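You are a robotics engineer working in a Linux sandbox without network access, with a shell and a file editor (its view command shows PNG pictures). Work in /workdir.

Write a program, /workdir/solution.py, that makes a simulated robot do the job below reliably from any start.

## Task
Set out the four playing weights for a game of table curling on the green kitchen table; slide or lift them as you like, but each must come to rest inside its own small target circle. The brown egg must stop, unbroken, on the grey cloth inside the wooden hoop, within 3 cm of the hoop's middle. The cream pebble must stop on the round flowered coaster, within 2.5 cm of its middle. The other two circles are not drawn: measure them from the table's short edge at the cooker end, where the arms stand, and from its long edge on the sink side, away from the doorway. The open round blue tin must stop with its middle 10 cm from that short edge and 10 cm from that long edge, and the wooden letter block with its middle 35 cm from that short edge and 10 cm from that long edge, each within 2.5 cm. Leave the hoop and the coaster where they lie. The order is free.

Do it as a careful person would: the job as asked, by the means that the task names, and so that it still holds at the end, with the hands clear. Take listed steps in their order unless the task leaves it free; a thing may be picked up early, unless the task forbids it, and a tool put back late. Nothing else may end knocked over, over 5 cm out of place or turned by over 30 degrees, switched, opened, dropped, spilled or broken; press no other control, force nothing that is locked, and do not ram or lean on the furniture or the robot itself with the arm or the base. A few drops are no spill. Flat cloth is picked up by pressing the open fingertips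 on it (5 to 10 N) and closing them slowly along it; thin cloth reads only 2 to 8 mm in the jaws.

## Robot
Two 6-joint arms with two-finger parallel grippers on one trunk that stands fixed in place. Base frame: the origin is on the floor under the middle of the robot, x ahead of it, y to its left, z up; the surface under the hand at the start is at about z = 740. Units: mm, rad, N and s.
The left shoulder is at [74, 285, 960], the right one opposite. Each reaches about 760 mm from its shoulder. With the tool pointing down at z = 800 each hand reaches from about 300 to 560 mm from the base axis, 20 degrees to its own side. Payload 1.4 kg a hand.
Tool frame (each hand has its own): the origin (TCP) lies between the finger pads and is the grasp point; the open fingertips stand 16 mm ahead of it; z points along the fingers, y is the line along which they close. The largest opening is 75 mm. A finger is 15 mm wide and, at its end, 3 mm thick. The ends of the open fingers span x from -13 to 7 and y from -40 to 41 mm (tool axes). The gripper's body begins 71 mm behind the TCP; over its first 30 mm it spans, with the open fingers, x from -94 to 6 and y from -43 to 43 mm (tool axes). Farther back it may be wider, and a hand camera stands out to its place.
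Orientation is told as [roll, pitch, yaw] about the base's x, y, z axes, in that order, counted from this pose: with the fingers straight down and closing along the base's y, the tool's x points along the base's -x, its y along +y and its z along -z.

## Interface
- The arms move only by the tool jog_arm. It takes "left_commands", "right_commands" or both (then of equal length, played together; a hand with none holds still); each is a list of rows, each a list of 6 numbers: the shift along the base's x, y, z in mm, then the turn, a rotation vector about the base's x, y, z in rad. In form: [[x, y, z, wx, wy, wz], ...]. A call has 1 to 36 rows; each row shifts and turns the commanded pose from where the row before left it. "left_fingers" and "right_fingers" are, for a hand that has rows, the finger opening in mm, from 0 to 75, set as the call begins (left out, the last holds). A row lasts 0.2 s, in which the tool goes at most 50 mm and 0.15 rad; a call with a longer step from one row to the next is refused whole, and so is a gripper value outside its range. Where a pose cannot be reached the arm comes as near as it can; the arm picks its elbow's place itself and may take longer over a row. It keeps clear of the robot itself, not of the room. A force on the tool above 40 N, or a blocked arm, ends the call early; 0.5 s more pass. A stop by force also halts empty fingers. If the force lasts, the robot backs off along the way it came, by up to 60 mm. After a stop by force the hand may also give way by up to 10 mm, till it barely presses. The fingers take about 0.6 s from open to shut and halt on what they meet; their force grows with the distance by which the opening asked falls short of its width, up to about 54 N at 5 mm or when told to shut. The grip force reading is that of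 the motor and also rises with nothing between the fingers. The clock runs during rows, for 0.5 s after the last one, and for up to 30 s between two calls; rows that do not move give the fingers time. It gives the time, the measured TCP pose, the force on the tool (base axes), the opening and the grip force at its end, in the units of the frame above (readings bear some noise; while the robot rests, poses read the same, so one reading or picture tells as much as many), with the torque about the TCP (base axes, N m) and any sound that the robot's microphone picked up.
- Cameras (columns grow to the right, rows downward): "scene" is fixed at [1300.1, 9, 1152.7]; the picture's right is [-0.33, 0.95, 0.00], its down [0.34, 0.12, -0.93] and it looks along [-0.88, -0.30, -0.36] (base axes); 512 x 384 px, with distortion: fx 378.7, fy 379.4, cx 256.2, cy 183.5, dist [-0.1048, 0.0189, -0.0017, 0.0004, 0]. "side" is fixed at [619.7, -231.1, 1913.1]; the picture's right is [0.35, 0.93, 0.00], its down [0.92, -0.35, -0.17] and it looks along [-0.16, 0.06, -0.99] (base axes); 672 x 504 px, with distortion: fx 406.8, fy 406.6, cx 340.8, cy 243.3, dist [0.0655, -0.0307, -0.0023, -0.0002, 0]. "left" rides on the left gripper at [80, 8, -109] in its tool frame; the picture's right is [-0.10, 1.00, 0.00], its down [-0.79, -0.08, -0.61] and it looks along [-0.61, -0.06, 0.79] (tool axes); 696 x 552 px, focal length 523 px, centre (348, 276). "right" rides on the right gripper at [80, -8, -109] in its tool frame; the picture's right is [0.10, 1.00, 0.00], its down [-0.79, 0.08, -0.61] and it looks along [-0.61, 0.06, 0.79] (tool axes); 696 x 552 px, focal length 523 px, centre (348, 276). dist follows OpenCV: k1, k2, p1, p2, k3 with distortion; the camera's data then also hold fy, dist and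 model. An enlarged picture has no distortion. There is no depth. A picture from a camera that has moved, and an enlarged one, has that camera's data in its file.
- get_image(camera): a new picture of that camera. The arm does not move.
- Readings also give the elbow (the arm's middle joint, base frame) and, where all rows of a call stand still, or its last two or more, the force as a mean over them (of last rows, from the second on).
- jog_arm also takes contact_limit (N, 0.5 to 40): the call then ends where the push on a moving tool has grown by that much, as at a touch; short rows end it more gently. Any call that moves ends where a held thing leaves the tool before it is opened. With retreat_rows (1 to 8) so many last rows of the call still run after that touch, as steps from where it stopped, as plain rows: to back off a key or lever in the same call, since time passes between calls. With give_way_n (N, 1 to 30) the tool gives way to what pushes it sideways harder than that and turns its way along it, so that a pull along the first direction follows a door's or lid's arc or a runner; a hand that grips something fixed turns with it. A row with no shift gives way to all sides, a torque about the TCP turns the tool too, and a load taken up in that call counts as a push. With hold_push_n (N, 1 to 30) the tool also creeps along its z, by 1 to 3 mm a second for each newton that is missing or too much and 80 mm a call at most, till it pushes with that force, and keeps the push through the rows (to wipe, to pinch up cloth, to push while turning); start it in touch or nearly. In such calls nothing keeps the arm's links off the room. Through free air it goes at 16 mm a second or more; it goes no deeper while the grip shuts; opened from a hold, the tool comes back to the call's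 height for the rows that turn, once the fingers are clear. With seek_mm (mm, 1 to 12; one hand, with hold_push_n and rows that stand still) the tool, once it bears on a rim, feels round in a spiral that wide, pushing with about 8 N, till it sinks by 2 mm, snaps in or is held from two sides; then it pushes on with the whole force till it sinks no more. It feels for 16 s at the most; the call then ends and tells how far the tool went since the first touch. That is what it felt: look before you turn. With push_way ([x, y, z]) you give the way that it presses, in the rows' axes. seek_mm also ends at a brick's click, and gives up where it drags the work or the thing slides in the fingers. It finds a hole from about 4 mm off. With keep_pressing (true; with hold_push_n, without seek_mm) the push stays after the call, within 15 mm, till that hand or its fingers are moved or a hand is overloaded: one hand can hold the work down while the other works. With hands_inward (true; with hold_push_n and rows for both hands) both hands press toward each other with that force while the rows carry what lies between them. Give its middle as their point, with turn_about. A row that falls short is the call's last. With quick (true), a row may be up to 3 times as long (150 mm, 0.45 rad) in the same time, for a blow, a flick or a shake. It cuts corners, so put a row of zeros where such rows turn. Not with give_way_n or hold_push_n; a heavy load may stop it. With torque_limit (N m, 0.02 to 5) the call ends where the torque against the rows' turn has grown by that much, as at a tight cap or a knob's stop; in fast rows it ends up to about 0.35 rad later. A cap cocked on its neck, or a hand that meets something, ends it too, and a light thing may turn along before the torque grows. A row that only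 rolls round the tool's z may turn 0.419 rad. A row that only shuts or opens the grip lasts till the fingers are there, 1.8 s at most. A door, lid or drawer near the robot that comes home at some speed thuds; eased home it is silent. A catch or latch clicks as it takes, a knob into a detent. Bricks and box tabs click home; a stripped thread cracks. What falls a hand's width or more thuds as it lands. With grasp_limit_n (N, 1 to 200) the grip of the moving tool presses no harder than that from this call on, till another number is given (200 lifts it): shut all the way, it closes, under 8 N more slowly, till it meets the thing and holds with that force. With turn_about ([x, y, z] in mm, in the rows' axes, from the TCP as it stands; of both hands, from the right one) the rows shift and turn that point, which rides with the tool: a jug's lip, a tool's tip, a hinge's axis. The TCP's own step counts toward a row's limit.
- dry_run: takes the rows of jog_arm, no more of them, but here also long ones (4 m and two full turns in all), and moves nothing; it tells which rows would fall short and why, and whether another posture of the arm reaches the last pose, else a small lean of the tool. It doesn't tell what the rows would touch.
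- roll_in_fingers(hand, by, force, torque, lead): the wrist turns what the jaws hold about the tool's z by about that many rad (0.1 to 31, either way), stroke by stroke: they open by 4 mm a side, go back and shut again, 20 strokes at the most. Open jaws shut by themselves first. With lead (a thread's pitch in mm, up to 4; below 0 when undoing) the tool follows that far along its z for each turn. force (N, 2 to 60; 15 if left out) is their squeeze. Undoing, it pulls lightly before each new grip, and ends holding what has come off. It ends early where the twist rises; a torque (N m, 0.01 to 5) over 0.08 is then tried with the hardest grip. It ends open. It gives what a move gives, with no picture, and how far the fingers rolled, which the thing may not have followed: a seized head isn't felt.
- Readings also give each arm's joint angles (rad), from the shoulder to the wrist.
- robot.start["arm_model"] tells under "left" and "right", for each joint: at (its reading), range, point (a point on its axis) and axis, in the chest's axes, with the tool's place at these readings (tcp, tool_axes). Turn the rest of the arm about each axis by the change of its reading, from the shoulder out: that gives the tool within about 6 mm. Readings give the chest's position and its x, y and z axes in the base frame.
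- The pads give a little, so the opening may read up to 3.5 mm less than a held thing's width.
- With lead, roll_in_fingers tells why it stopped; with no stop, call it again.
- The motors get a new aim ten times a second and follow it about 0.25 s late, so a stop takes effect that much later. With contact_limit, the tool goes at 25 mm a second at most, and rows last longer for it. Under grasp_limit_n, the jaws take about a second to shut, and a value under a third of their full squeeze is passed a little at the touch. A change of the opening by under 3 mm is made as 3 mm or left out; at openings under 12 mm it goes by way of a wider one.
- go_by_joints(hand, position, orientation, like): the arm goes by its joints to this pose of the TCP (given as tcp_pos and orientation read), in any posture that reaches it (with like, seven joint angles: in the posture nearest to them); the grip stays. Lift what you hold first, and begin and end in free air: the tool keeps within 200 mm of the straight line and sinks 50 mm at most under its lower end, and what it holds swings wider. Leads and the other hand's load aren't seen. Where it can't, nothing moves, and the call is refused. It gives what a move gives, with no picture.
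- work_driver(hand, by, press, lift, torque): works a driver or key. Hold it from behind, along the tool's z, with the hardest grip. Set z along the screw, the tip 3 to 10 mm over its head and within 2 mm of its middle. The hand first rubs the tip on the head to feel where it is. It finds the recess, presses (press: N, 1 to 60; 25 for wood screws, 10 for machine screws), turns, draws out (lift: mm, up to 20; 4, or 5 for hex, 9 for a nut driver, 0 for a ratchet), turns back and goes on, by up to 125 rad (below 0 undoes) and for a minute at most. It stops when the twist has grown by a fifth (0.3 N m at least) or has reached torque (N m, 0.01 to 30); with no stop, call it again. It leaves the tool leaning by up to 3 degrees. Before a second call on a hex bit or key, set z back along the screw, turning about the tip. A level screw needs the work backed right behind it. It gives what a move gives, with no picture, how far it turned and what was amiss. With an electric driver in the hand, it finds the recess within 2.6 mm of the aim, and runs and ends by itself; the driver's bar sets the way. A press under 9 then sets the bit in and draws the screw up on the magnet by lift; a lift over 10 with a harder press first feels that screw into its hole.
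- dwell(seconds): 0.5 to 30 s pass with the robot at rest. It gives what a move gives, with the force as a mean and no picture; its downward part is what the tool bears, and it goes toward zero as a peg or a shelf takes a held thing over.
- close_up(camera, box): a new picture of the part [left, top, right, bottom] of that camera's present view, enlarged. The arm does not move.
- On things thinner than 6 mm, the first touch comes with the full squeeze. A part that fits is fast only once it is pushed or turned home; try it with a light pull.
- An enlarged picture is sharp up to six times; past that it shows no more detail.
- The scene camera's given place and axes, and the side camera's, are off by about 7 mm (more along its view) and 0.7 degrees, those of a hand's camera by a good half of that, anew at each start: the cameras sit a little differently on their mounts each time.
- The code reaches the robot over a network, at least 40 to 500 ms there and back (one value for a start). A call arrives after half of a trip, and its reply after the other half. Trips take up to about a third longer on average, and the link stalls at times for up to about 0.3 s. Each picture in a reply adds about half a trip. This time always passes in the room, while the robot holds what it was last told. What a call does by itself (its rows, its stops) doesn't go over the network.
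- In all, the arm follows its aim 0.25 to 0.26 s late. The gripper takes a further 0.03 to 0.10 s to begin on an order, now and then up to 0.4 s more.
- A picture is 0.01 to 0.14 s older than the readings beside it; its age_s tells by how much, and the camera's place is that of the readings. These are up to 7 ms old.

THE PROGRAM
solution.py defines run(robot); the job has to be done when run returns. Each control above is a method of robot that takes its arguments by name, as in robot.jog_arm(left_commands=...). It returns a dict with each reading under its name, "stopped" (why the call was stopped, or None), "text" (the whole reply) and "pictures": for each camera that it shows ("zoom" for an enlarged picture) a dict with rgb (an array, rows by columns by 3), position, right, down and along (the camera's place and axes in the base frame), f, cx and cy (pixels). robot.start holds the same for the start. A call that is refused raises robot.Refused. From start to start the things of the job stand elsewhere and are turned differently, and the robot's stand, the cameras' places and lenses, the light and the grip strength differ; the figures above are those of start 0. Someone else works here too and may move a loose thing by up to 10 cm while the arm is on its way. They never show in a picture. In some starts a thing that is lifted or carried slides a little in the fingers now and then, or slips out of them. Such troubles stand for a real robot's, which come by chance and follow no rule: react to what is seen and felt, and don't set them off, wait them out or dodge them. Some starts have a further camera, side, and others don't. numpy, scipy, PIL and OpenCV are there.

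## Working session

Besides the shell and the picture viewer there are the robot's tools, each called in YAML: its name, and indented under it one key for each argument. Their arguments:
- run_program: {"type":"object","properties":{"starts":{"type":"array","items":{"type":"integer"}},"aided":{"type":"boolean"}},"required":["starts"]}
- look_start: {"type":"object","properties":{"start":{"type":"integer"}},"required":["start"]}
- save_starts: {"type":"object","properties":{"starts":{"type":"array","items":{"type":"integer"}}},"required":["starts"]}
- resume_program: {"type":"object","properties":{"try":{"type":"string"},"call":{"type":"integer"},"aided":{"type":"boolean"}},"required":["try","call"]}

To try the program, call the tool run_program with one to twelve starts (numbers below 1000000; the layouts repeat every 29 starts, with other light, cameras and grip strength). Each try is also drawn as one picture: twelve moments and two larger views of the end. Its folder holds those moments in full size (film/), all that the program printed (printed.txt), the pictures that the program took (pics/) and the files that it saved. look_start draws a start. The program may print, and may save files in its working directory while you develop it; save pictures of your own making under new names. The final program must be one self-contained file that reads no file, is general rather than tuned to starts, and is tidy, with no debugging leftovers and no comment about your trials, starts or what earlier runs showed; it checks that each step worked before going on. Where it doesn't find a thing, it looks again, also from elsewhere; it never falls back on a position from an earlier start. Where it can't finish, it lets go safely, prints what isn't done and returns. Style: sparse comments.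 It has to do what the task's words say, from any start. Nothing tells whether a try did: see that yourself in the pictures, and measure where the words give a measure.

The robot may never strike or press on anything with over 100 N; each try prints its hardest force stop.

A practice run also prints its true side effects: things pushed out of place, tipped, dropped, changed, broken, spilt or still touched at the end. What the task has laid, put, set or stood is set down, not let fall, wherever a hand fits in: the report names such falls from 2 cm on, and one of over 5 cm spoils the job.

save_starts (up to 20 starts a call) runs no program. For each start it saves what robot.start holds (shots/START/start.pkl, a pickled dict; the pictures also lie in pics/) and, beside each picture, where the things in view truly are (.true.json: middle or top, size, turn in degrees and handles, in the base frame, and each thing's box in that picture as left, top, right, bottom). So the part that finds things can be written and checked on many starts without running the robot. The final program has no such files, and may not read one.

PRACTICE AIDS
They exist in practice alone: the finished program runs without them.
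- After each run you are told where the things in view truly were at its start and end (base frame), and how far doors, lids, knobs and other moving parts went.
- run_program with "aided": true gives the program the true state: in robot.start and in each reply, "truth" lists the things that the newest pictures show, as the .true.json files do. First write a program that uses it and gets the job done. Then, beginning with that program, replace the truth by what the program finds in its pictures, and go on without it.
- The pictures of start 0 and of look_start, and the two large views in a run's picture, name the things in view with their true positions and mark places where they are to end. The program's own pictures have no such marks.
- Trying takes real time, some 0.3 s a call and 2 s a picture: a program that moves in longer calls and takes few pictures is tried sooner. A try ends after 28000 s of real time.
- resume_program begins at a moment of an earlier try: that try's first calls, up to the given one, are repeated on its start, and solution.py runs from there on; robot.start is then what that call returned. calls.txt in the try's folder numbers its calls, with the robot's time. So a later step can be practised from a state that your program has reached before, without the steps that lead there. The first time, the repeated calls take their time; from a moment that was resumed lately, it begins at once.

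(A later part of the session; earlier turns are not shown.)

View /workdir/runs/028_start2923/film.png

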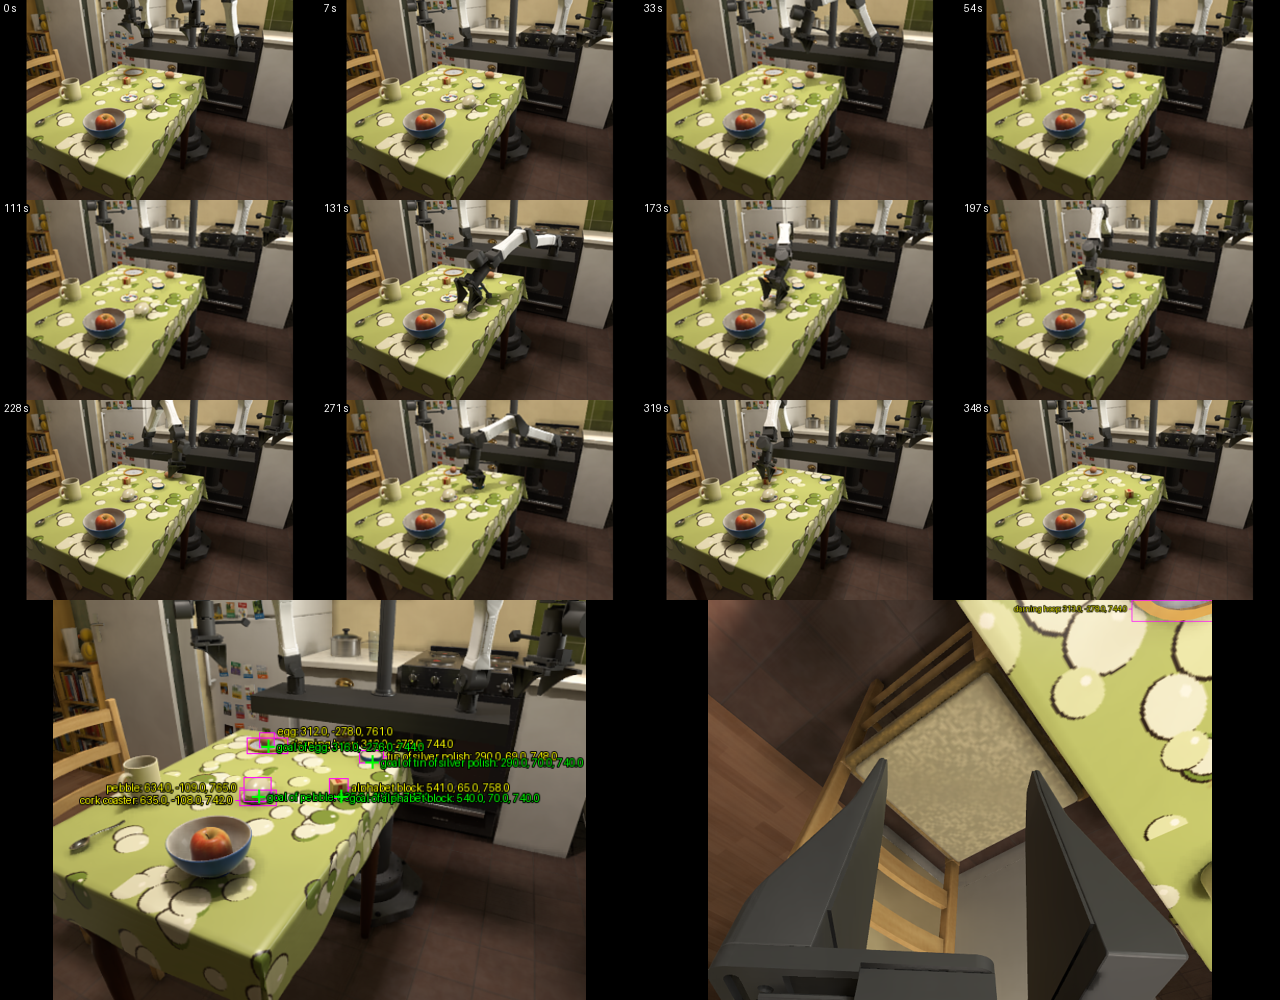

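View /workdir/runs/027_start2915/film.png

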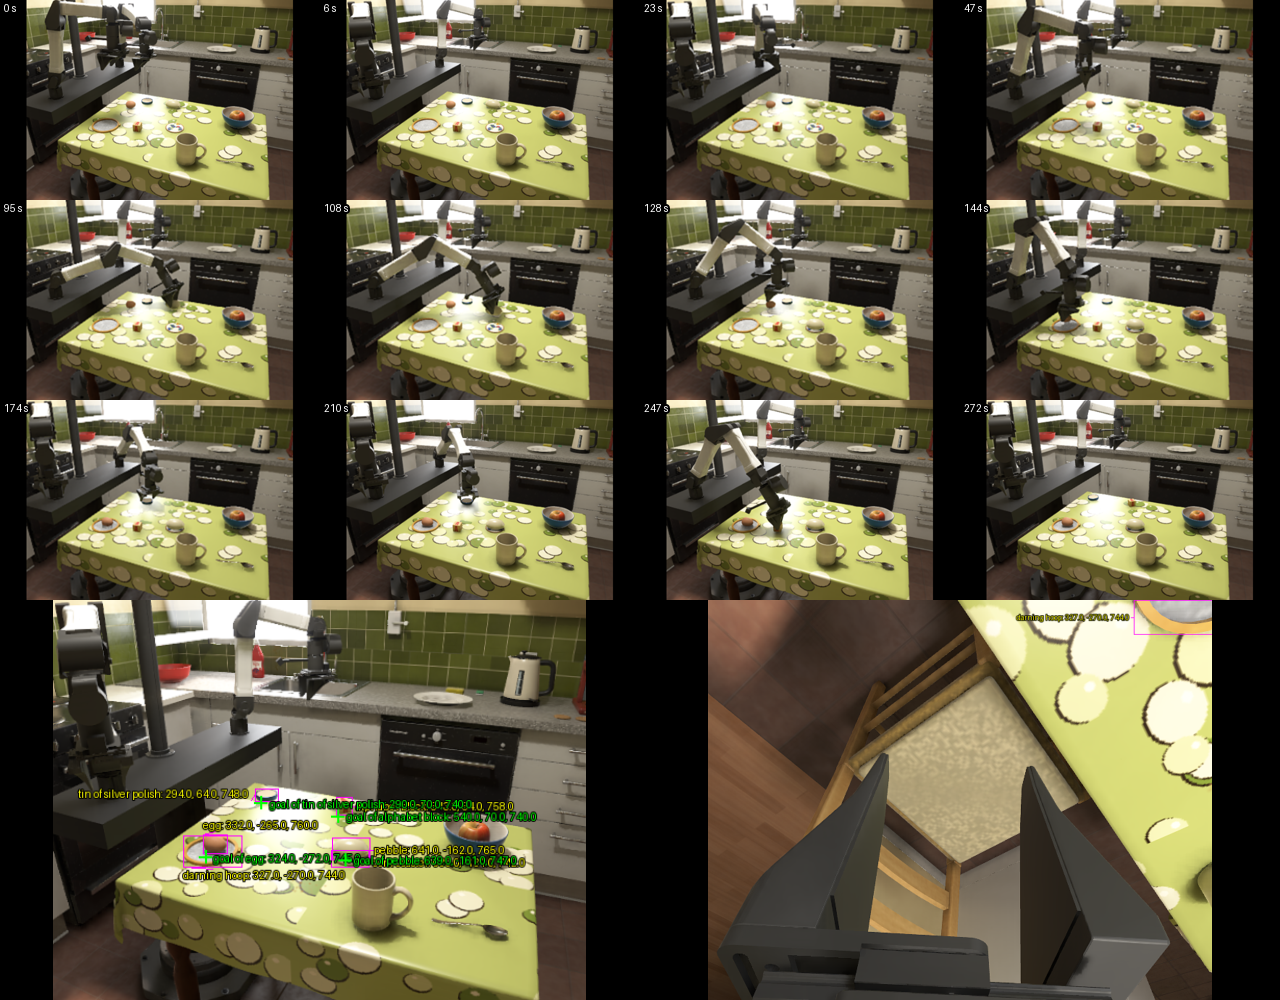

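```bash
cd /workdir && sed -n 900,1466p solution.py
```

```text
YAWS = np.radians(np.arange(-180, 180, 10))
LEANS = np.radians([-12, 0, 10, 20, 28, 35, 41, 46, 50, 53, 56])
HOVER = 85.0
CARRY_HEIGHTS = (16.0, 30.0, 58.0)
ROBOT_POSTS = [(160 - 1e5, 0, 1e5, 840), (60, 300, 68, 1050), (60, -300, 68, 1050), (0, 0, 60, 2000)]


def clearance(tcp, axes, balls, posts):
    x, y, z = np.moveaxis(tcp[..., None] + axes @ balls[:, :3].T, -2, 0)
    gaps = np.full(x.shape, 1e3)
    for post_x, post_y, radius, top in posts:
        beside, above = np.hypot(x - post_x, y - post_y) - radius, z - top
        off_edge = (beside > 0) & (above > 0)
        gaps = np.minimum(gaps, np.where(off_edge, np.hypot(beside, above), np.maximum(beside, above)))
    return (gaps - balls[:, 3]).min(-1)


def barrier(room, least, ample, price):
    return np.where(room < least, np.inf, price * ramp(room, ample, least)**2)


class Grip:
    """A way to hold a thing: the arm, its lean, and how far short of the thing's middle."""

    def __init__(self, arm, thing, lean, short):
        self.arm, self.thing, self.lean, self.short = arm, thing, lean, short
        low = thing.height < 30
        self.pad = np.array([-2.0, 0.0, 9.0 if low else 5.0])
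        self.level = 11.0 if low else 22.0 + 5 * ramp(lean, 0.88, 0.98)
        self.price = 1.5 * (lean / 0.5)**2 + 4 * ramp(lean, 0.6, 1.0) + (lean < 0) + (short / 6)**2

    def pose(self, xy, yaw, base_z, back=0.0):
        """The tool's pose with the thing there, or drawn back from it."""
        axes = tool_axes(yaw, self.lean)
        tcp = lifted(xy - polar(yaw, self.short), base_z + self.level) - axes @ self.pad
        return tcp - back * tool_axes(yaw, 0.75 * self.lean)[..., 2], axes

    def cost(self, xy, yaw, base_z, posts):
        """The cost of taking or leaving the thing there; infinite where that can't be done."""
        room, gap = np.inf, np.inf
        for back in (HOVER, HOVER / 3, 0.0):
            tcp, axes = self.pose(xy, yaw, base_z, back)
            q = self.arm.joints_for(tcp, axes)
            room = np.minimum(room, joint_room(q) + 0.04 * back / HOVER)
            gap = np.minimum(gap, clearance(tcp, axes, hand_balls(OPEN), posts))
        over_table = clearance(tcp, axes, BODY_BALLS[:1], [(0, 0, 1e5, TABLE_Z)])
        return (barrier(room, 0.07, 0.25, 4) + barrier(gap, 1, 18, 10) + barrier(over_table, 4, 20, 3)
                + 0.4 * q[..., 5]**2 + q[..., 4]**2)

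    def best_pick(self, posts):
        thing = self.thing
        yaws = thing.yaw + YAWS
        skew = np.abs(wrap(YAWS, thing.period)) if thing.period else 0 * YAWS
        if thing.name == "egg":
            skew = np.minimum(skew / 3, 0.3)
        cost = self.cost(thing.xy, yaws, thing.base_z, posts) + barrier(-skew, -0.4, 0, 6)
        for yaw, worked in thing.grips_tried[-4:]:
            apart = np.abs(wrap(YAWS - yaw, np.pi / 2))
            cost += 8 * ramp(apart, 0.1, 0.3) if worked else (10 if thing.period else 60) * ramp(apart, 0.6, 0)**2
        return cost.min(), yaws[cost.argmin()]

    def best_place(self, goal, base_z, posts):
        """The cheapest way to leave the thing at the goal, or a little off it."""
        ways = bearing(self.arm.base[:2] - goal) + YAWS[::6]
        misses = np.vstack([[0, 0], *(polar(ways, far) for far in (5, 10, 15))])
        cost = self.cost(goal + misses[:, None], YAWS, base_z, posts) + (norm(misses)[:, None] / 3)**1.7
        miss, yaw = np.unravel_index(cost.argmin(), cost.shape)
        return cost.min(), goal + misses[miss], YAWS[yaw]

    def route(self, start, end, floor, table, posts):
        """Poses that carry the thing low over `floor` and clear of the others; the ends are (xy, yaw, base_z)."""
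        thing, base = self.thing, self.arm.base[:2]
        middle = (start[0] + end[0]) / 2
        vias = np.vstack([middle, middle + Grid((-320, -320), (320, 320), 40).xy.reshape(-1, 2)])[:, None]
        t = np.linspace(0, 1, 31)[:, None]
        xy = (1 - t)**2 * start[0] + 2 * t * (1 - t) * (2 * vias - middle) + t**2 * end[0]
        first, last = (wrap(yaw - bearing(spot - base)) for spot, yaw, _ in (start, end))
        yaw = bearing(xy - base) + first + t[:, 0] * (last - first)
        length = norm(np.diff(xy, axis=1)).sum(1)
        inset = table.inset(xy)
        off_table = ramp(inset.min(1) - min(inset[0, 0], inset[0, -1], 50), 0, -20)
        options = []
        for height in CARRY_HEIGHTS:
            base_z = floor + height
            tcp, axes = self.pose(xy, yaw, base_z)
            gap = clearance(tcp, axes, hand_balls(thing.width), posts)
            for x, y, radius, top in posts:
                if top > base_z - 10:
                    gap = np.minimum(gap, norm(xy - [x, y]) - radius - norm(thing.body[:, :2]).max())
            ends = np.maximum(ramp(norm(xy - start[0]), 50, 0) * ramp(gap[0, 0], 25, -25),
                              ramp(norm(xy - end[0]), 50, 0) * ramp(gap[0, -1], 25, -25))
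            cramped = (ramp(joint_room(self.arm.joints_for(tcp, axes)), 0.15, -0.03)**3).mean(1)
            cost = (length * (0.005 + cramped) + height / 4 + 40 * off_table
                    + 60 * ramp((gap + 50 * ends).min(1), 25, -15)**2)
            options.append((cost.min(), tcp[cost.argmin()], axes[cost.argmin()]))
        return min(options, key=lambda option: option[0])


def is_free(thing, xy, posts, margin):
    reach = norm(thing.body[:, :2]).max() + margin
    return np.all([norm(xy - [x, y]) > radius + reach for x, y, radius, _ in posts], axis=0)


def plan_move(thing, goal, base_z, arms, table, posts):
    """The next leg of a thing's way: its cost, grip, yaw for the pick, and stopover (xy, yaw) if any.

    A stopover serves to change hands or lean, or to wait while the goal is taken.
    """
    shorts = (0, 7, 12, 16, 20, 24) if thing.length > 80 else (0, 6)
    grips = [Grip(arm, thing, lean, short)
             for arm in arms for lean in LEANS for short in shorts if lean > 0.6 or not short]
    picks = [grip.best_pick(posts) for grip in grips]
    places = [grip.best_place(goal, base_z, posts)[0] for grip in grips]
    taken = not is_free(thing, goal, [post for post in posts if TABLE_Z + 10 < post[3] < TABLE_Z + 60], 2)
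    legs = [(grip.price + pick + place + (np.inf if taken else 0), grip, yaw, None)
            for grip, (pick, yaw), place in zip(grips, picks, places)]
    if min(leg[0] for leg in legs) > 9:
        stops = Grid((200, -600), (750, 600), 35).xy.reshape(-1, 2)
        stops = stops[(table.inset(stops) > 70) & is_free(thing, stops, posts, 25) & (norm(stops - thing.xy) > 60)]
        stops = stops[np.argsort(norm(stops - thing.xy) + norm(stops - goal))[:70], None]
        costs = [grip.cost(stops, YAWS, TABLE_Z, posts) if min(pick, place) < np.inf else np.inf
                 for grip, (pick, _), place in zip(grips, picks, places)]
        onward = np.full((len(stops), len(YAWS)), 60.0)
        for grip, cost, place in zip(grips, costs, places):
            onward = np.minimum(onward, grip.price + cost + place + 60 * taken)
        turns = range(0, len(YAWS), round(thing.period / (YAWS[1] - YAWS[0])) or 1)
        onward = np.min([np.roll(onward, k, axis=1) for k in turns], axis=0)
        onward += 7 + (norm(stops - thing.xy) + norm(stops - goal) - norm(goal - thing.xy)) / 200
        for grip, cost, (pick, yaw) in zip(grips, costs, picks):
            total = grip.price + pick + cost + onward
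            stop, end_yaw = np.unravel_index(total.argmin(), total.shape)
            legs.append((total.min(), grip, yaw, (stops[stop, 0], YAWS[end_yaw])))
    return min(legs, key=lambda leg: leg[0])


# ---------------------------------------------------------------- the job

SURE = 0.45
GENTLE = 7.5
SQUEEZE = {"pebble": 45.0, "egg": GENTLE, "tin": 16.0, "block": 20.0}
MASS = {"pebble": 0.26, "egg": 0.06, "tin": 0.06, "block": 0.03}
MATS = {"pebble": "coaster", "egg": "hoop"}
MAT_TOP = {"pebble": TABLE_Z + 4, "egg": TABLE_Z}
CIRCLES = {"tin": (100, 100), "block": (350, 100)}
AIM_OFFSET = np.array([-5.0, -7.0])  # a little toward the table's corner, well inside the circle
WELL_PLACED = {"pebble": 13.0, "egg": 18.0, "tin": 9.0, "block": 9.0}


class Job:
    def __init__(self, robot):
        self.arms = [Arm(robot, side) for side in SIDE]
        self.scene, self.things = SceneCamera(robot), make_things()
        self.table = self.cloth = self.grip = None
        self.tries = dict.fromkeys(SQUEEZE, 0)
        self.leeway = dict(WELL_PLACED)

    def known(self, *but):
        return [thing for thing in self.things.values() if thing.xy is not None and thing.name not in but]

    def posts(self, name=None):
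        """What a hand must keep clear of while it deals with this thing."""
        return ROBOT_POSTS + [post for thing in self.known(name, MATS.get(name)) for post in thing.posts()]

    def goal(self, name):
        if name in MATS:
            return self.things[MATS[name]].xy, MAT_TOP[name]
        return self.table.place(CIRCLES[name] + AIM_OFFSET), TABLE_Z

    def miss(self, name):
        xy, goal = self.things[name].xy, self.goal(name)[0]
        return np.inf if xy is None or goal is None else norm(xy - goal)

    # ---- moving the empty hand

    def travel(self, arm, tcp, axes, fingers):
        """Swings the hand over everything on the table to a pose."""
        posts = self.posts() + [(0, 0, 1e5, TABLE_Z + 45)]
        t = np.linspace(0, 1, 21)[1:, None]
        for _ in range(3):
            start, paths = arm.joints(), []
            line = start + t * (inverse(arm.base, *arm.readings_for(tcp, axes)) - start)
            for rise in (0.0, 0.08, 0.16, 0.3):
                path = forward(arm.base, line - rise * np.sqrt(4 * t * (1 - t)) * np.eye(6)[1])
                paths.append((np.minimum(clearance(*path, hand_balls(OPEN), posts), 35).mean() - 4 * rise, path))
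            if arm.follow(zip(*max(paths, key=lambda option: option[0])[1]), 45, fingers):
                break
        return norm(arm.pose()[0] - tcp) < 30

    def park(self, arm):
        """Folds the arm away, out of the scene camera's sight lines."""
        targets = lifted(Grid((300, -300), (700, 300), 100).xy.reshape(-1, 2), TABLE_Z)
        sights = np.linspace(self.scene.place, targets, 40)[..., None, :]
        options = []
        for yaw in np.array([0.75, 1.15, 1.55]) * SIDE[arm.side]:
            pose = lifted(arm.base[:2] + polar(yaw, 250), 980.0), tool_axes(yaw)
            balls = arm.balls(*pose)
            options.append(((norm(sights - balls[:, :3]) < balls[:, 3]).any((0, 2)).mean() + abs(yaw) / 5, pose))
        tcp, axes = min(options, key=lambda option: option[0])[1]
        if norm(arm.tcp - tcp) > 60:
            self.travel(arm, tcp, axes, None)

    def park_both(self):
        for arm in self.arms:
            self.park(arm)

    def visit(self, arm, tcp, axes, fingers):
        self.park(self.arms[1 - self.arms.index(arm)])
        return self.travel(arm, tcp, axes, fingers)

    def face(self, arm, spot, roll, distance):
        """Brings the hand's camera to bear on a spot of the table; tells whether that worked."""
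        axes = tool_axes(bearing(spot - arm.base[:2]) + roll, LEANS[1:])
        tcp = lifted(spot, TABLE_Z) - axes @ [30 - 0.42 * distance, 0, distance]
        possible = ((joint_room(arm.joints_for(tcp, axes)) > 0.08) & (tcp[:, 2] > TABLE_Z + 125)
                    & (clearance(tcp, axes, hand_balls(0), self.posts()) > 15))
        return possible.any() and self.visit(arm, tcp[possible][0], axes[possible][0], 0)

    # ---- looking

    def look(self, arm, held=None):
        """A hand view fitted to the cloth; the arm learns from it."""
        view = HandView(arm, *arm.shoot())
        if held:
            view = view.without([held.posed(held.body)], 25)
        bare = view.without([thing.posed(thing.body) for thing in self.known()], 12)
        if self.cloth.fit(bare):
            arm.calibration.learn(bare.posture, bare.error)
            view.set_error(arm.calibration.expect(view.posture)[0])
        return view

    def overview(self):
        around = polar(YAWS[::9], 110)
        spots_seen = [thing.xy + around for thing in self.known("mug", "bowl")]
        return self.scene_view(lifted(np.vstack(spots_seen + [self.table.place([250, 250]) + around]), TABLE_Z))

    def scene_view(self, points):
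        view = self.scene.view(points)
        view.mask_balls(np.vstack([arm.balls(*arm.pose()) for arm in self.arms]))
        return view

    def clear_views(self, thing, views):
        """For a flat thing, the views without what may stand on it or before it."""
        bodies = [other.posed(other.body) for other in self.known(*MATS.values()) if thing.name in MATS.values()]
        return [view.without(bodies) for view in views]

    def search_round(self, thing, views, radius):
        """The best match on the free part of the table, within `radius` of the thing's last place."""
        allowed = self.table.inset(ROOM.xy) > 0.25 * thing.width
        if thing.xy is not None:
            allowed &= norm(ROOM.xy - thing.xy) < radius
        pair = next((pair for pair in MATS.items() if thing.name in pair), [thing.name])
        for other in self.known(*pair, "mug"):
            allowed &= norm(ROOM.xy - other.xy) > other.width / 2
        if thing.name == "mug":
            return thing.search(views, ROOM.xy[::30, ::30][allowed[::30, ::30]])
        return thing.search(views, thing.hints(views, ROOM, allowed, 16 if thing.name == "pebble" else 5))

    def note_place(self, thing, xy, yaw):
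        if thing.xy is None or norm(xy - thing.xy) > 20:
            thing.grips_tried = [(angle, worked) for angle, worked in thing.grips_tried if worked]
        thing.xy, thing.yaw = xy, thing.yaw + wrap(yaw - thing.yaw, thing.period or 1e-9)
        on_mat = thing.name in MATS and self.miss(thing.name) < self.things[MATS[thing.name]].width / 2
        thing.base_z = MAT_TOP[thing.name] if on_mat else TABLE_Z

    def locate(self, thing, views, radius=np.inf, ignore_under=0.0):
        """Finds a thing at its last place, or else within `radius` of it; tells whether it was found."""
        views = self.clear_views(thing, views)
        likeness, xy, yaw = thing.search(views, [] if thing.xy is None else [thing.xy])
        found = likeness > thing.enough * (0.7 if likeness and norm(xy - thing.xy) < 12 else 1)
        if likeness < SURE and radius:
            other = self.search_round(thing, views, radius)
            hidden = thing.xy is not None and thing.in_sight(views, thing.xy, thing.yaw) < 0.6
            if other[0] > max(1.15 * likeness, thing.enough + 0.07 * hidden):
                found, xy, yaw = True, *other[1:]
        if found and (thing.xy is None or norm(xy - thing.xy) > ignore_under):
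            self.note_place(thing, xy, yaw)
        return found

    def has_moved(self, thing, views):
        """Takes a new place for a thing seen in passing, but only on plain evidence."""
        views = self.clear_views(thing, views)
        here = thing.refine(views, thing.xy, thing.yaw, [(3, np.linspace(-0.2, 0.2, 3)), (1, np.zeros(1))])[0]
        if here > 0.8 * thing.enough:
            return False
        likeness, xy, yaw = self.search_round(thing, views, 130)
        hidden = thing.in_sight(views, thing.xy, thing.yaw) < 0.6
        if likeness < max(1.7 * here, thing.enough + 0.07 * hidden):
            return False
        if norm(xy - thing.xy) < 30 or thing.in_sight(views, xy, yaw) < 0.8:
            return False
        self.note_place(thing, xy, yaw)
        return True

    def check_others(self, thing, views):
        """Tells whether any of the other things has been moved."""
        return any([self.has_moved(other, views) for other in self.known(thing.name, "bowl")])

    def scan(self, arm, middle):
        """Pictures all round a point above the table, and two of its far part."""
        way = middle - arm.base[:2]
        hub = lifted(arm.base[:2] + polar(bearing(way), np.clip(norm(way), 300, 380)), 950.0)
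        shots = []
        for roll in np.linspace(1.85, -1.85, 5) * SIDE[arm.side]:
            self.visit(arm, hub, tool_axes(bearing(way) + roll), 0)
            shots.append(arm.shoot())
        for swing in np.array([-0.15, 0.3]) * SIDE[arm.side]:
            if self.face(arm, arm.base[:2] + polar(bearing(way) + swing, 590), 0.0, 230):
                shots.append(arm.shoot())
        arm.eye = fit_mount([picture for picture, _ in shots], arm.eye, arm.eye_axes)
        return [HandView(arm, *shot) for shot in shots]

    def survey(self):
        """Maps the cloth, measures the table and finds the things; tells whether the table was made out."""
        self.park_both()
        green = self.scene.green_points()
        if (norm(green[:, :2]) < 750).sum() < 100:
            green = lifted(Grid((200, -400), (750, 400), 50).xy.reshape(-1, 2), TABLE_Z)
        middle = green[norm(green[:, :2]) < 750, :2].mean(0)
        scene, taken = self.scene_view(green), []
        for spread in (90, 280, -60):
            for arm in self.arms:
                taken += self.scan(arm, middle + [0, spread * SIDE[arm.side]])
            scene.place, scene.axes = self.scene.place, self.scene.axes
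            fitted = align(scene, taken)
            if all(sum(view.arm is arm for view in fitted) >= 3 for arm in self.arms):
                self.table = Table([scene, *fitted])
                if self.table.certainty > 6:
                    break
        else:
            return False
        self.scene.place, self.scene.axes = scene.place, scene.axes
        for view in fitted:
            view.arm.calibration.learn(view.posture, view.error)
        views = [scene, *fitted]
        for thing in self.things.values():
            if self.locate(thing, views) and thing.name == "bowl":
                views = [view.without([thing.posed(thing.body * [1, 1, 1.3])]) for view in views]
            for view in views:
                view.cache.clear()
        bodies = [thing.posed(thing.body) for thing in self.known()]
        self.cloth = ClothMap([view.without(bodies, 8) for view in views], self.table)
        return True

    def seek(self, thing):
        """Looks for a thing from above, first where it last was and then all over the table."""
        spots_to_see = self.table.place([(130, 150), (130, 450), (420, 450), (420, 150), (280, 300)])
        if thing.xy is not None:
            spots_to_see = [thing.xy, *sorted(spots_to_see, key=lambda spot: norm(spot - thing.xy))]
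        for spot in spots_to_see:
            arm = min(self.arms, key=lambda arm: abs(norm(spot - arm.base[:2]) - 380))
            views = []
            for roll in (0.0, 0.9, -0.9):
                if self.face(arm, spot, roll, 190):
                    views += [self.look(arm)] if views else [self.overview(), self.look(arm)]
                    if self.locate(thing, views, np.inf if len(views) > 2 else 0):
                        return True
        thing.xy = None
        return False

    # ---- moving a weight

    def withdraw(self, grip):
        """Opens the fingers and draws the hand back."""
        arm = grip.arm
        if not self.holds(grip):
            arm.load = 0.0
        arm.bear(0.0)
        arm.set_fingers(min(max(arm.width, grip.thing.width) + 20, OPEN))
        tcp, axes = arm.pose()
        back = -tool_axes(heading(axes), 0.75 * grip.lean)[:, 2]
        way = max(HOVER - (tcp[2] - TABLE_Z - 25) / back[2], 0)
        arm.settle(tcp + way * back, axes, 20, 20)

    def line_up(self, grip, yaw):
        """Brings the open fingers to just above the thing; tells whether it still lies as planned."""
        arm, thing = grip.arm, grip.thing
        planned_xy, planned_yaw = thing.xy, thing.yaw
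        if not self.visit(arm, *grip.pose(thing.xy, yaw, thing.base_z, HOVER), OPEN):
            return False
        just_above = (thing.height - grip.level + 26 - grip.pad[2]) / np.cos(0.75 * grip.lean)
        tolerance = np.array([4, min((OPEN - thing.width) / 7, 3), 5])
        for _ in range(5):
            view = self.look(arm)
            if not (self.locate(thing, [view], 140) or self.locate(thing, [view, self.overview()], 140)):
                self.withdraw(grip)
                self.seek(thing)
                return False
            if norm(thing.xy - planned_xy) > 20 or (abs(thing.yaw - planned_yaw) > 0.45 and thing.name != "egg"):
                break
            # A low view judges distance poorly.
            thing.xy = thing.xy - polar(yaw, (thing.xy - planned_xy) @ polar(yaw) * ramp(grip.lean, 0.45, 1.1))
            if thing.name not in self.pending():
                break
            others_moved = self.check_others(thing, [view])
            if others_moved and grip.cost(planned_xy, yaw, thing.base_z, self.posts(thing.name)) > 12:
                break
            pose = grip.pose(thing.xy, yaw, thing.base_z, just_above)
            if (np.abs(arm.way_to(*pose)) < 1.5 * tolerance).all():
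                return True
            arm.settle(*pose, 15, tolerance)
            if arm.blocked:
                thing.grips_tried.append((yaw - thing.yaw, False))
                break
        self.withdraw(grip)
        return False

    def take(self, grip, yaw):
        """Lowers the fingers round the thing and shuts them; tells whether it is held."""
        arm, thing = grip.arm, grip.thing
        pose = grip.pose(thing.xy, yaw, thing.base_z)
        arm.settle(*pose, 8, (4, 3, 2), tries=3)
        ahead, _, up = arm.way_to(*pose)
        snug = 0.88 * thing.width
        if up > -6 and abs(ahead) < 10 and arm.set_fingers(snug, GENTLE) > snug + 1:
            arm.set_fingers(0, SQUEEZE[thing.name])
            if self.holds(grip):
                tcp, axes = arm.pose()
                pad = tcp + axes @ grip.pad
                grip.level, grip.short = pad[2] - thing.base_z, (thing.xy - pad[:2]) @ polar(yaw)
                arm.bear(MASS[thing.name])
                thing.grips_tried = [] if thing.period else [(yaw - thing.yaw, True)]
                return True
        thing.grips_tried.append((yaw - thing.yaw, False))
        return False

    @staticmethod
    def holds(grip):
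        return 0.7 * grip.thing.width < grip.arm.width < min(grip.thing.length + 12, OPEN - 3)

    def carry(self, grip, start, end):
        """Carries the held thing to just above `end`, or till it is lost; returns the hand's yaw."""
        arm, thing = grip.arm, grip.thing
        floor = TABLE_Z + (self.things[MATS[thing.name]].height if thing.name in MATS else 0)
        _, tcp, axes = grip.route(start, end, floor, self.table, self.posts(thing.name))
        arm.settle(tcp[0], axes[0], 10, (8, 8, 4))
        legs = int(norm(np.diff(tcp, axis=0)).sum() // 130) + 1
        for leg in np.array_split(np.arange(1, len(tcp)), legs):
            if self.holds(grip):
                arm.follow([arm.readings_for(tcp[i], axes[i]) for i in leg], 22)
        tcp, axes = arm.pose()
        yaw, pad = heading(axes), tcp + axes @ grip.pad
        thing.xy, thing.yaw = pad[:2] + polar(yaw, grip.short), thing.yaw + yaw - start[1]
        thing.base_z = pad[2] - grip.level
        return yaw

    def deliver(self, grip, yaw, stopover):
        """Carries the held thing to its goal or stopover and lowers it till it rests."""
        arm, thing = grip.arm, grip.thing
        start = end = (thing.xy, yaw, thing.base_z)
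        self.check_others(thing, [self.overview()])
        for _ in range(3):
            goal, base_z = self.goal(thing.name)
            cost, *spot = grip.best_place(goal, base_z, self.posts(thing.name))
            if not stopover and cost == np.inf:
                break
            end = (*stopover, TABLE_Z) if stopover else (*spot, base_z)
            yaw = self.carry(grip, start, end)
            if not self.holds(grip):
                return
            view = self.look(arm, thing)
            if stopover:
                break
            if thing.name in MATS:
                mat = self.things[MATS[thing.name]]
                if not self.locate(mat, [view], 0, 6):
                    self.locate(mat, [view, self.overview()], 130, 6)
            if norm(self.goal(thing.name)[0] - goal) < 1 and norm(thing.xy - end[0]) < 25:
                break
            start = (thing.xy, yaw, end[2])
        arm.settle(*grip.pose(end[0], end[1], end[2] + 13), 6, (4, 4, 12), tries=2)
        if self.holds(grip):
            arm.settle(*grip.pose(end[0], end[1], end[2] - 4), 4, (8, 8, 2), tries=3)
        thing.xy = end[0]
        if not stopover:
            wider = self.leeway[thing.name] + 1 + norm(end[0] - goal) / 2
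            self.leeway[thing.name] = min(wider, WELL_PLACED[thing.name] + 8)

    def shift(self, grip, yaw, stopover):
        """One go at moving a weight, ending with a look at where it now lies."""
        self.grip, thing = grip, grip.thing
        self.tries[thing.name] += 1
        if not self.line_up(grip, yaw):
            return
        if self.take(grip, yaw):
            self.deliver(grip, yaw, stopover)
        self.withdraw(grip)
        self.note_place(thing, thing.xy, thing.yaw)
        view = self.look(grip.arm)
        if not self.locate(thing, [view], 140):
            self.seek(thing)

    def pending(self):
        return [name for name in SQUEEZE if self.miss(name) > self.leeway[name]]

    def next_leg(self):
        legs = []
        for name in self.pending():
            if self.miss(name) < np.inf and self.tries[name] < 12:
                legs.append(plan_move(self.things[name], *self.goal(name), self.arms, self.table, self.posts(name)))
                if legs[-1][0] < 45 and self.tries[name] < 4:
                    return legs[-1]
        return min((leg for leg in legs if leg[0] < np.inf), key=lambda leg: leg[0], default=None)

    def inspect(self):
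        """With the hands clear, makes sure that everything still lies where it was left."""
        self.park_both()
        overview = self.overview()
        for thing in self.known("mug", "bowl"):
            if thing.name == "coaster":
                doubtful = self.has_moved(thing, [overview])
            else:
                seen = copy.copy(thing)
                doubtful = not self.locate(seen, [overview], 0) or norm(seen.xy - thing.xy) > 16
            if doubtful:
                self.seek(thing)

    def let_go(self):
        """After a fault, sets down what is held and draws the hand back."""
        if self.grip:
            arm = self.grip.arm
            if arm.load:
                tcp, axes = arm.pose()
                drop = (tcp + axes @ self.grip.pad)[2] - self.grip.level - TABLE_Z
                arm.settle(tcp - (drop + 2) * UP, axes, 4, (10, 10, 2), tries=2)
            self.withdraw(self.grip)

    def work(self):
        if self.cloth is None and not self.survey():
            return
        for _ in range(3):
            for name in (*MATS.values(), *SQUEEZE):
                if self.things[name].xy is None:
                    self.seek(self.things[name])
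            while leg := self.next_leg():
                self.shift(*leg[1:])
            self.inspect()
            if not self.pending():
                break

    def report(self):
        if self.cloth is None:
            print("Not done: the table could not be made out, so nothing was moved.")
            return
        for name in self.pending():
            if self.miss(name) == np.inf:
                print(f"Not done: the {name} or its target was not found.")
            else:
                print(f"Not done: the {name} is {self.miss(name):.0f} mm off its mark.")


def attempt(step):
    try:
        step()
    except Exception as fault:
        print(f"A step was cut short: {fault!r}")
        return False
    return True


def run(robot):
    job = Job(robot)
    for _ in range(3):
        if attempt(job.work):
            break
        attempt(job.let_go)
    attempt(job.park_both)
    job.report()
```

```bash
cd /workdir && for d in runs/027* runs/028*; do echo "== $d"; awk '{printf "%s", substr($4,1,1)}' $d/calls.txt; echo; done; ls runs/028_start2923/pics | grep png | tr '\n' ' '; echo; ls runs/027_start2915/pics | grep png | tr '\n' ' '
```

```text
== runs/027_start2906
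jjggccccjgjgjgjgjgjgjgjjgjgjgjgjgjgjgjgjgjjjjgcjjjjgjjjjjjgjgjgjjjgcjjjgjjjjjjgjjgjjgjgjjjgcjjgjjjjjjgjjgjgjjjjjgcjjjgjjjjjjgjgc
== runs/027_start2911
jjggccccjgjgjgjgjgjgjgjjgjgjgjgjgjgjgjgjjgjjjjgccjjgjjjjjjgjgjgjjjjjjgccjjjjjgjjjjjgjjgjgjjjjjgcjjjjjjgjjjjjjgjjgjgjjjgccjjjjgjjjjjjgjgcc
== runs/027_start2912
jggccccjgjgjgjgjgjgjgjjgjgjgjgjgjgjgjjgjgjjjjgccjjgjjjjjjgjjgjgjjjgccjjjgjjjjjjgjgjgjjjjgcjjjjgjjjjjjgjgjgjjjjjjgccjjjjgjjjjgjgc
== runs/027_start2915
jjggccccjgjgjgjgjgjgjgjjgjgjgjgjgjgjgjgjgjjjjjjgccjjjjgjjjjjjgjgjgjjjgccjjjgjjjjjjgjjgjjjjgjjjjjgjgjgjjjjjgjgjgjjjjjjgccjjgjjjjjjgjjgjgjjjjgccjjjjgjjjjjjgjgcc
== runs/027_start2919
jjggccccjgjgjgjgjgjgjgjjgjgjgjgjgjgjgjjgjgjjjjgcjjjgjjjjjjgjgjgjjjgcjjjgjjjjjjgjgjgjjjjjgjgjjjjgjjjjjgcjjgjjjjjjgjgjgjjjjgcjjjjjgjjjjjjgjgc
== runs/028_start2900
jjggccjgjgjgjgjgjgjgjjgjgjgjgjgjgjgjgjgjjjjjjgccjjjjgjjgjgjjjjjjjjgjgjgjjjjgccjjjjjgjjjgjgjgjgjjjjjgccjjgjjjjjjgjgjgjjjgccjjgjjjjjjjgjgcc
== runs/028_start2920
jggccccjgjgjgjgjgjgjgjjgjgjgjgjgjgjgjjgjgjjjjgccjjjgjjjjjjjgjjgjgjjjjjgccjjjgjjjjjjjgjgjgjjjgccjjgjjjjjjgjjgjgjjjjjgccjjjgjjjjjjgjgcc
== runs/028_start2923
jjggccccjgjgjgjgjgjgjgjjgjgjgjgjgjgjgjgjjjgjgjjjjgcjjjjjjjgjjgjgjjjjgcjjjjjgjjgjjjgjjjjjjgjgjgjjjjgcjjjgjjjjjgjjgjjgjjjjjgcjjjjgjjjjgjjgjgjjjjgcjjjjgjjjjjjgjgc
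== runs/028_start2926
jjggccccjgjgjgjgjgjgjgjjgjgjgjgjgjgjgjgjgjjjjgcjjjjgjjjjjjgjgjgjjjjgcjjjgjjjjjjgjjgjgjgjjjjjgcjjjjgjjjjjjgjgjjgjgjjjjgcjjjjjjjgjjjjjjgjgc
== runs/028_start2927
jjggccccjgjgjgjgjgjgjgjjgjgjgjgjgjgjgjgjgjjjjgcjjjjjjgjjjjjjjgjgjgjjjgcjjjgjjjjjjgjjgjgjjjjjjgcjjjgjjjjjjgjgjgjjjjgcjjjjgjjjjjgjgc
000_left.png 000_right.png 000_scene.png 000_side.png 004_scene.png 005_scene.png 006_zoom.png 007_zoom.png 008_zoom.png 009_zoom.png 012_left.png 014_left.png 017_left.png 019_left.png 022_left.png 025_left.png 027_left.png 031_right.png 034_right.png 036_right.png 039_right.png 041_right.png 044_right.png 046_right.png 049_right.png 054_left.png 057_left.png 063_scene.png 064_zoom.png 073_left.png 077_right.png 080_right.png 086_scene.png 087_zoom.png 094_right.png 097_right.png 101_right.png 109_right.png 112_right.png 114_right.png 120_scene.png 121_zoom.png 125_right.png 132_right.png 136_left.png 139_left.png 146_scene.png 147_zoom.png 152_left.png 158_left.png 161_right.png 164_right.png 169_scene.png 170_zoom.png 175_right.png 183_right.png 185_scene.png 186_zoom.png 
000_left.png 000_right.png 000_scene.png 000_side.png 004_scene.png 005_scene.png 006_zoom.png 007_zoom.png 008_zoom.png 009_zoom.png 011_left.png 014_left.png 017_left.png 019_left.png 022_left.png 024_left.png 027_left.png 031_right.png 033_right.png 036_right.png 038_right.png 041_right.png 043_right.png 046_right.png 049_right.png 051_right.png 060_scene.png 061_zoom.png 062_zoom.png 068_right.png 077_right.png 079_right.png 082_right.png 087_scene.png 088_zoom.png 089_zoom.png 093_right.png 102_right.png 105_left.png 111_left.png 118_left.png 120_left.png 122_left.png 129_left.png 132_left.png 134_left.png 142_scene.png 143_zoom.png 144_zoom.png 147_left.png 155_left.png 158_right.png 161_right.png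 166_scene.png 167_zoom.png 168_zoom.png 173_right.png 181_right.png 183_scene.png 184_zoom.png 185_zoom.png 
```

```bash
cd /workdir && cat > sheet_final.py <<'EOF'
import sys,glob,os,cv2,numpy as np
d,first,out=sys.argv[1],int(sys.argv[2]),sys.argv[3]
fs=[f for f in sorted(glob.glob(d+'/pics/*.png')) if int(os.path.basename(f)[:3])>=first and ('left' in f or 'right' in f)]
ims=[]
for f in fs:
    im=cv2.resize(cv2.imread(f),(310,246),interpolation=cv2.INTER_AREA)
    cv2.putText(im,os.path.basename(f)[:-4],(4,238),0,0.6,(0,255,255),2); ims.append(im)
while len(ims)%5: ims.append(0*ims[0])
cv2.imwrite(out,np.vstack([np.hstack(ims[i:i+5]) for i in range(0,len(ims),5)]))
EOF
python3 sheet_final.py runs/028_start2923 52 /tmp/f2923.png; python3 sheet_final.py runs/027_start2915 48 /tmp/f2915.png; python3 sheet_final.py runs/028_start2900 45 /tmp/f2900.png; python3 sheet_final.py runs/027_start2919 48 /tmp/f2919.png
```

```text
(no output)
```

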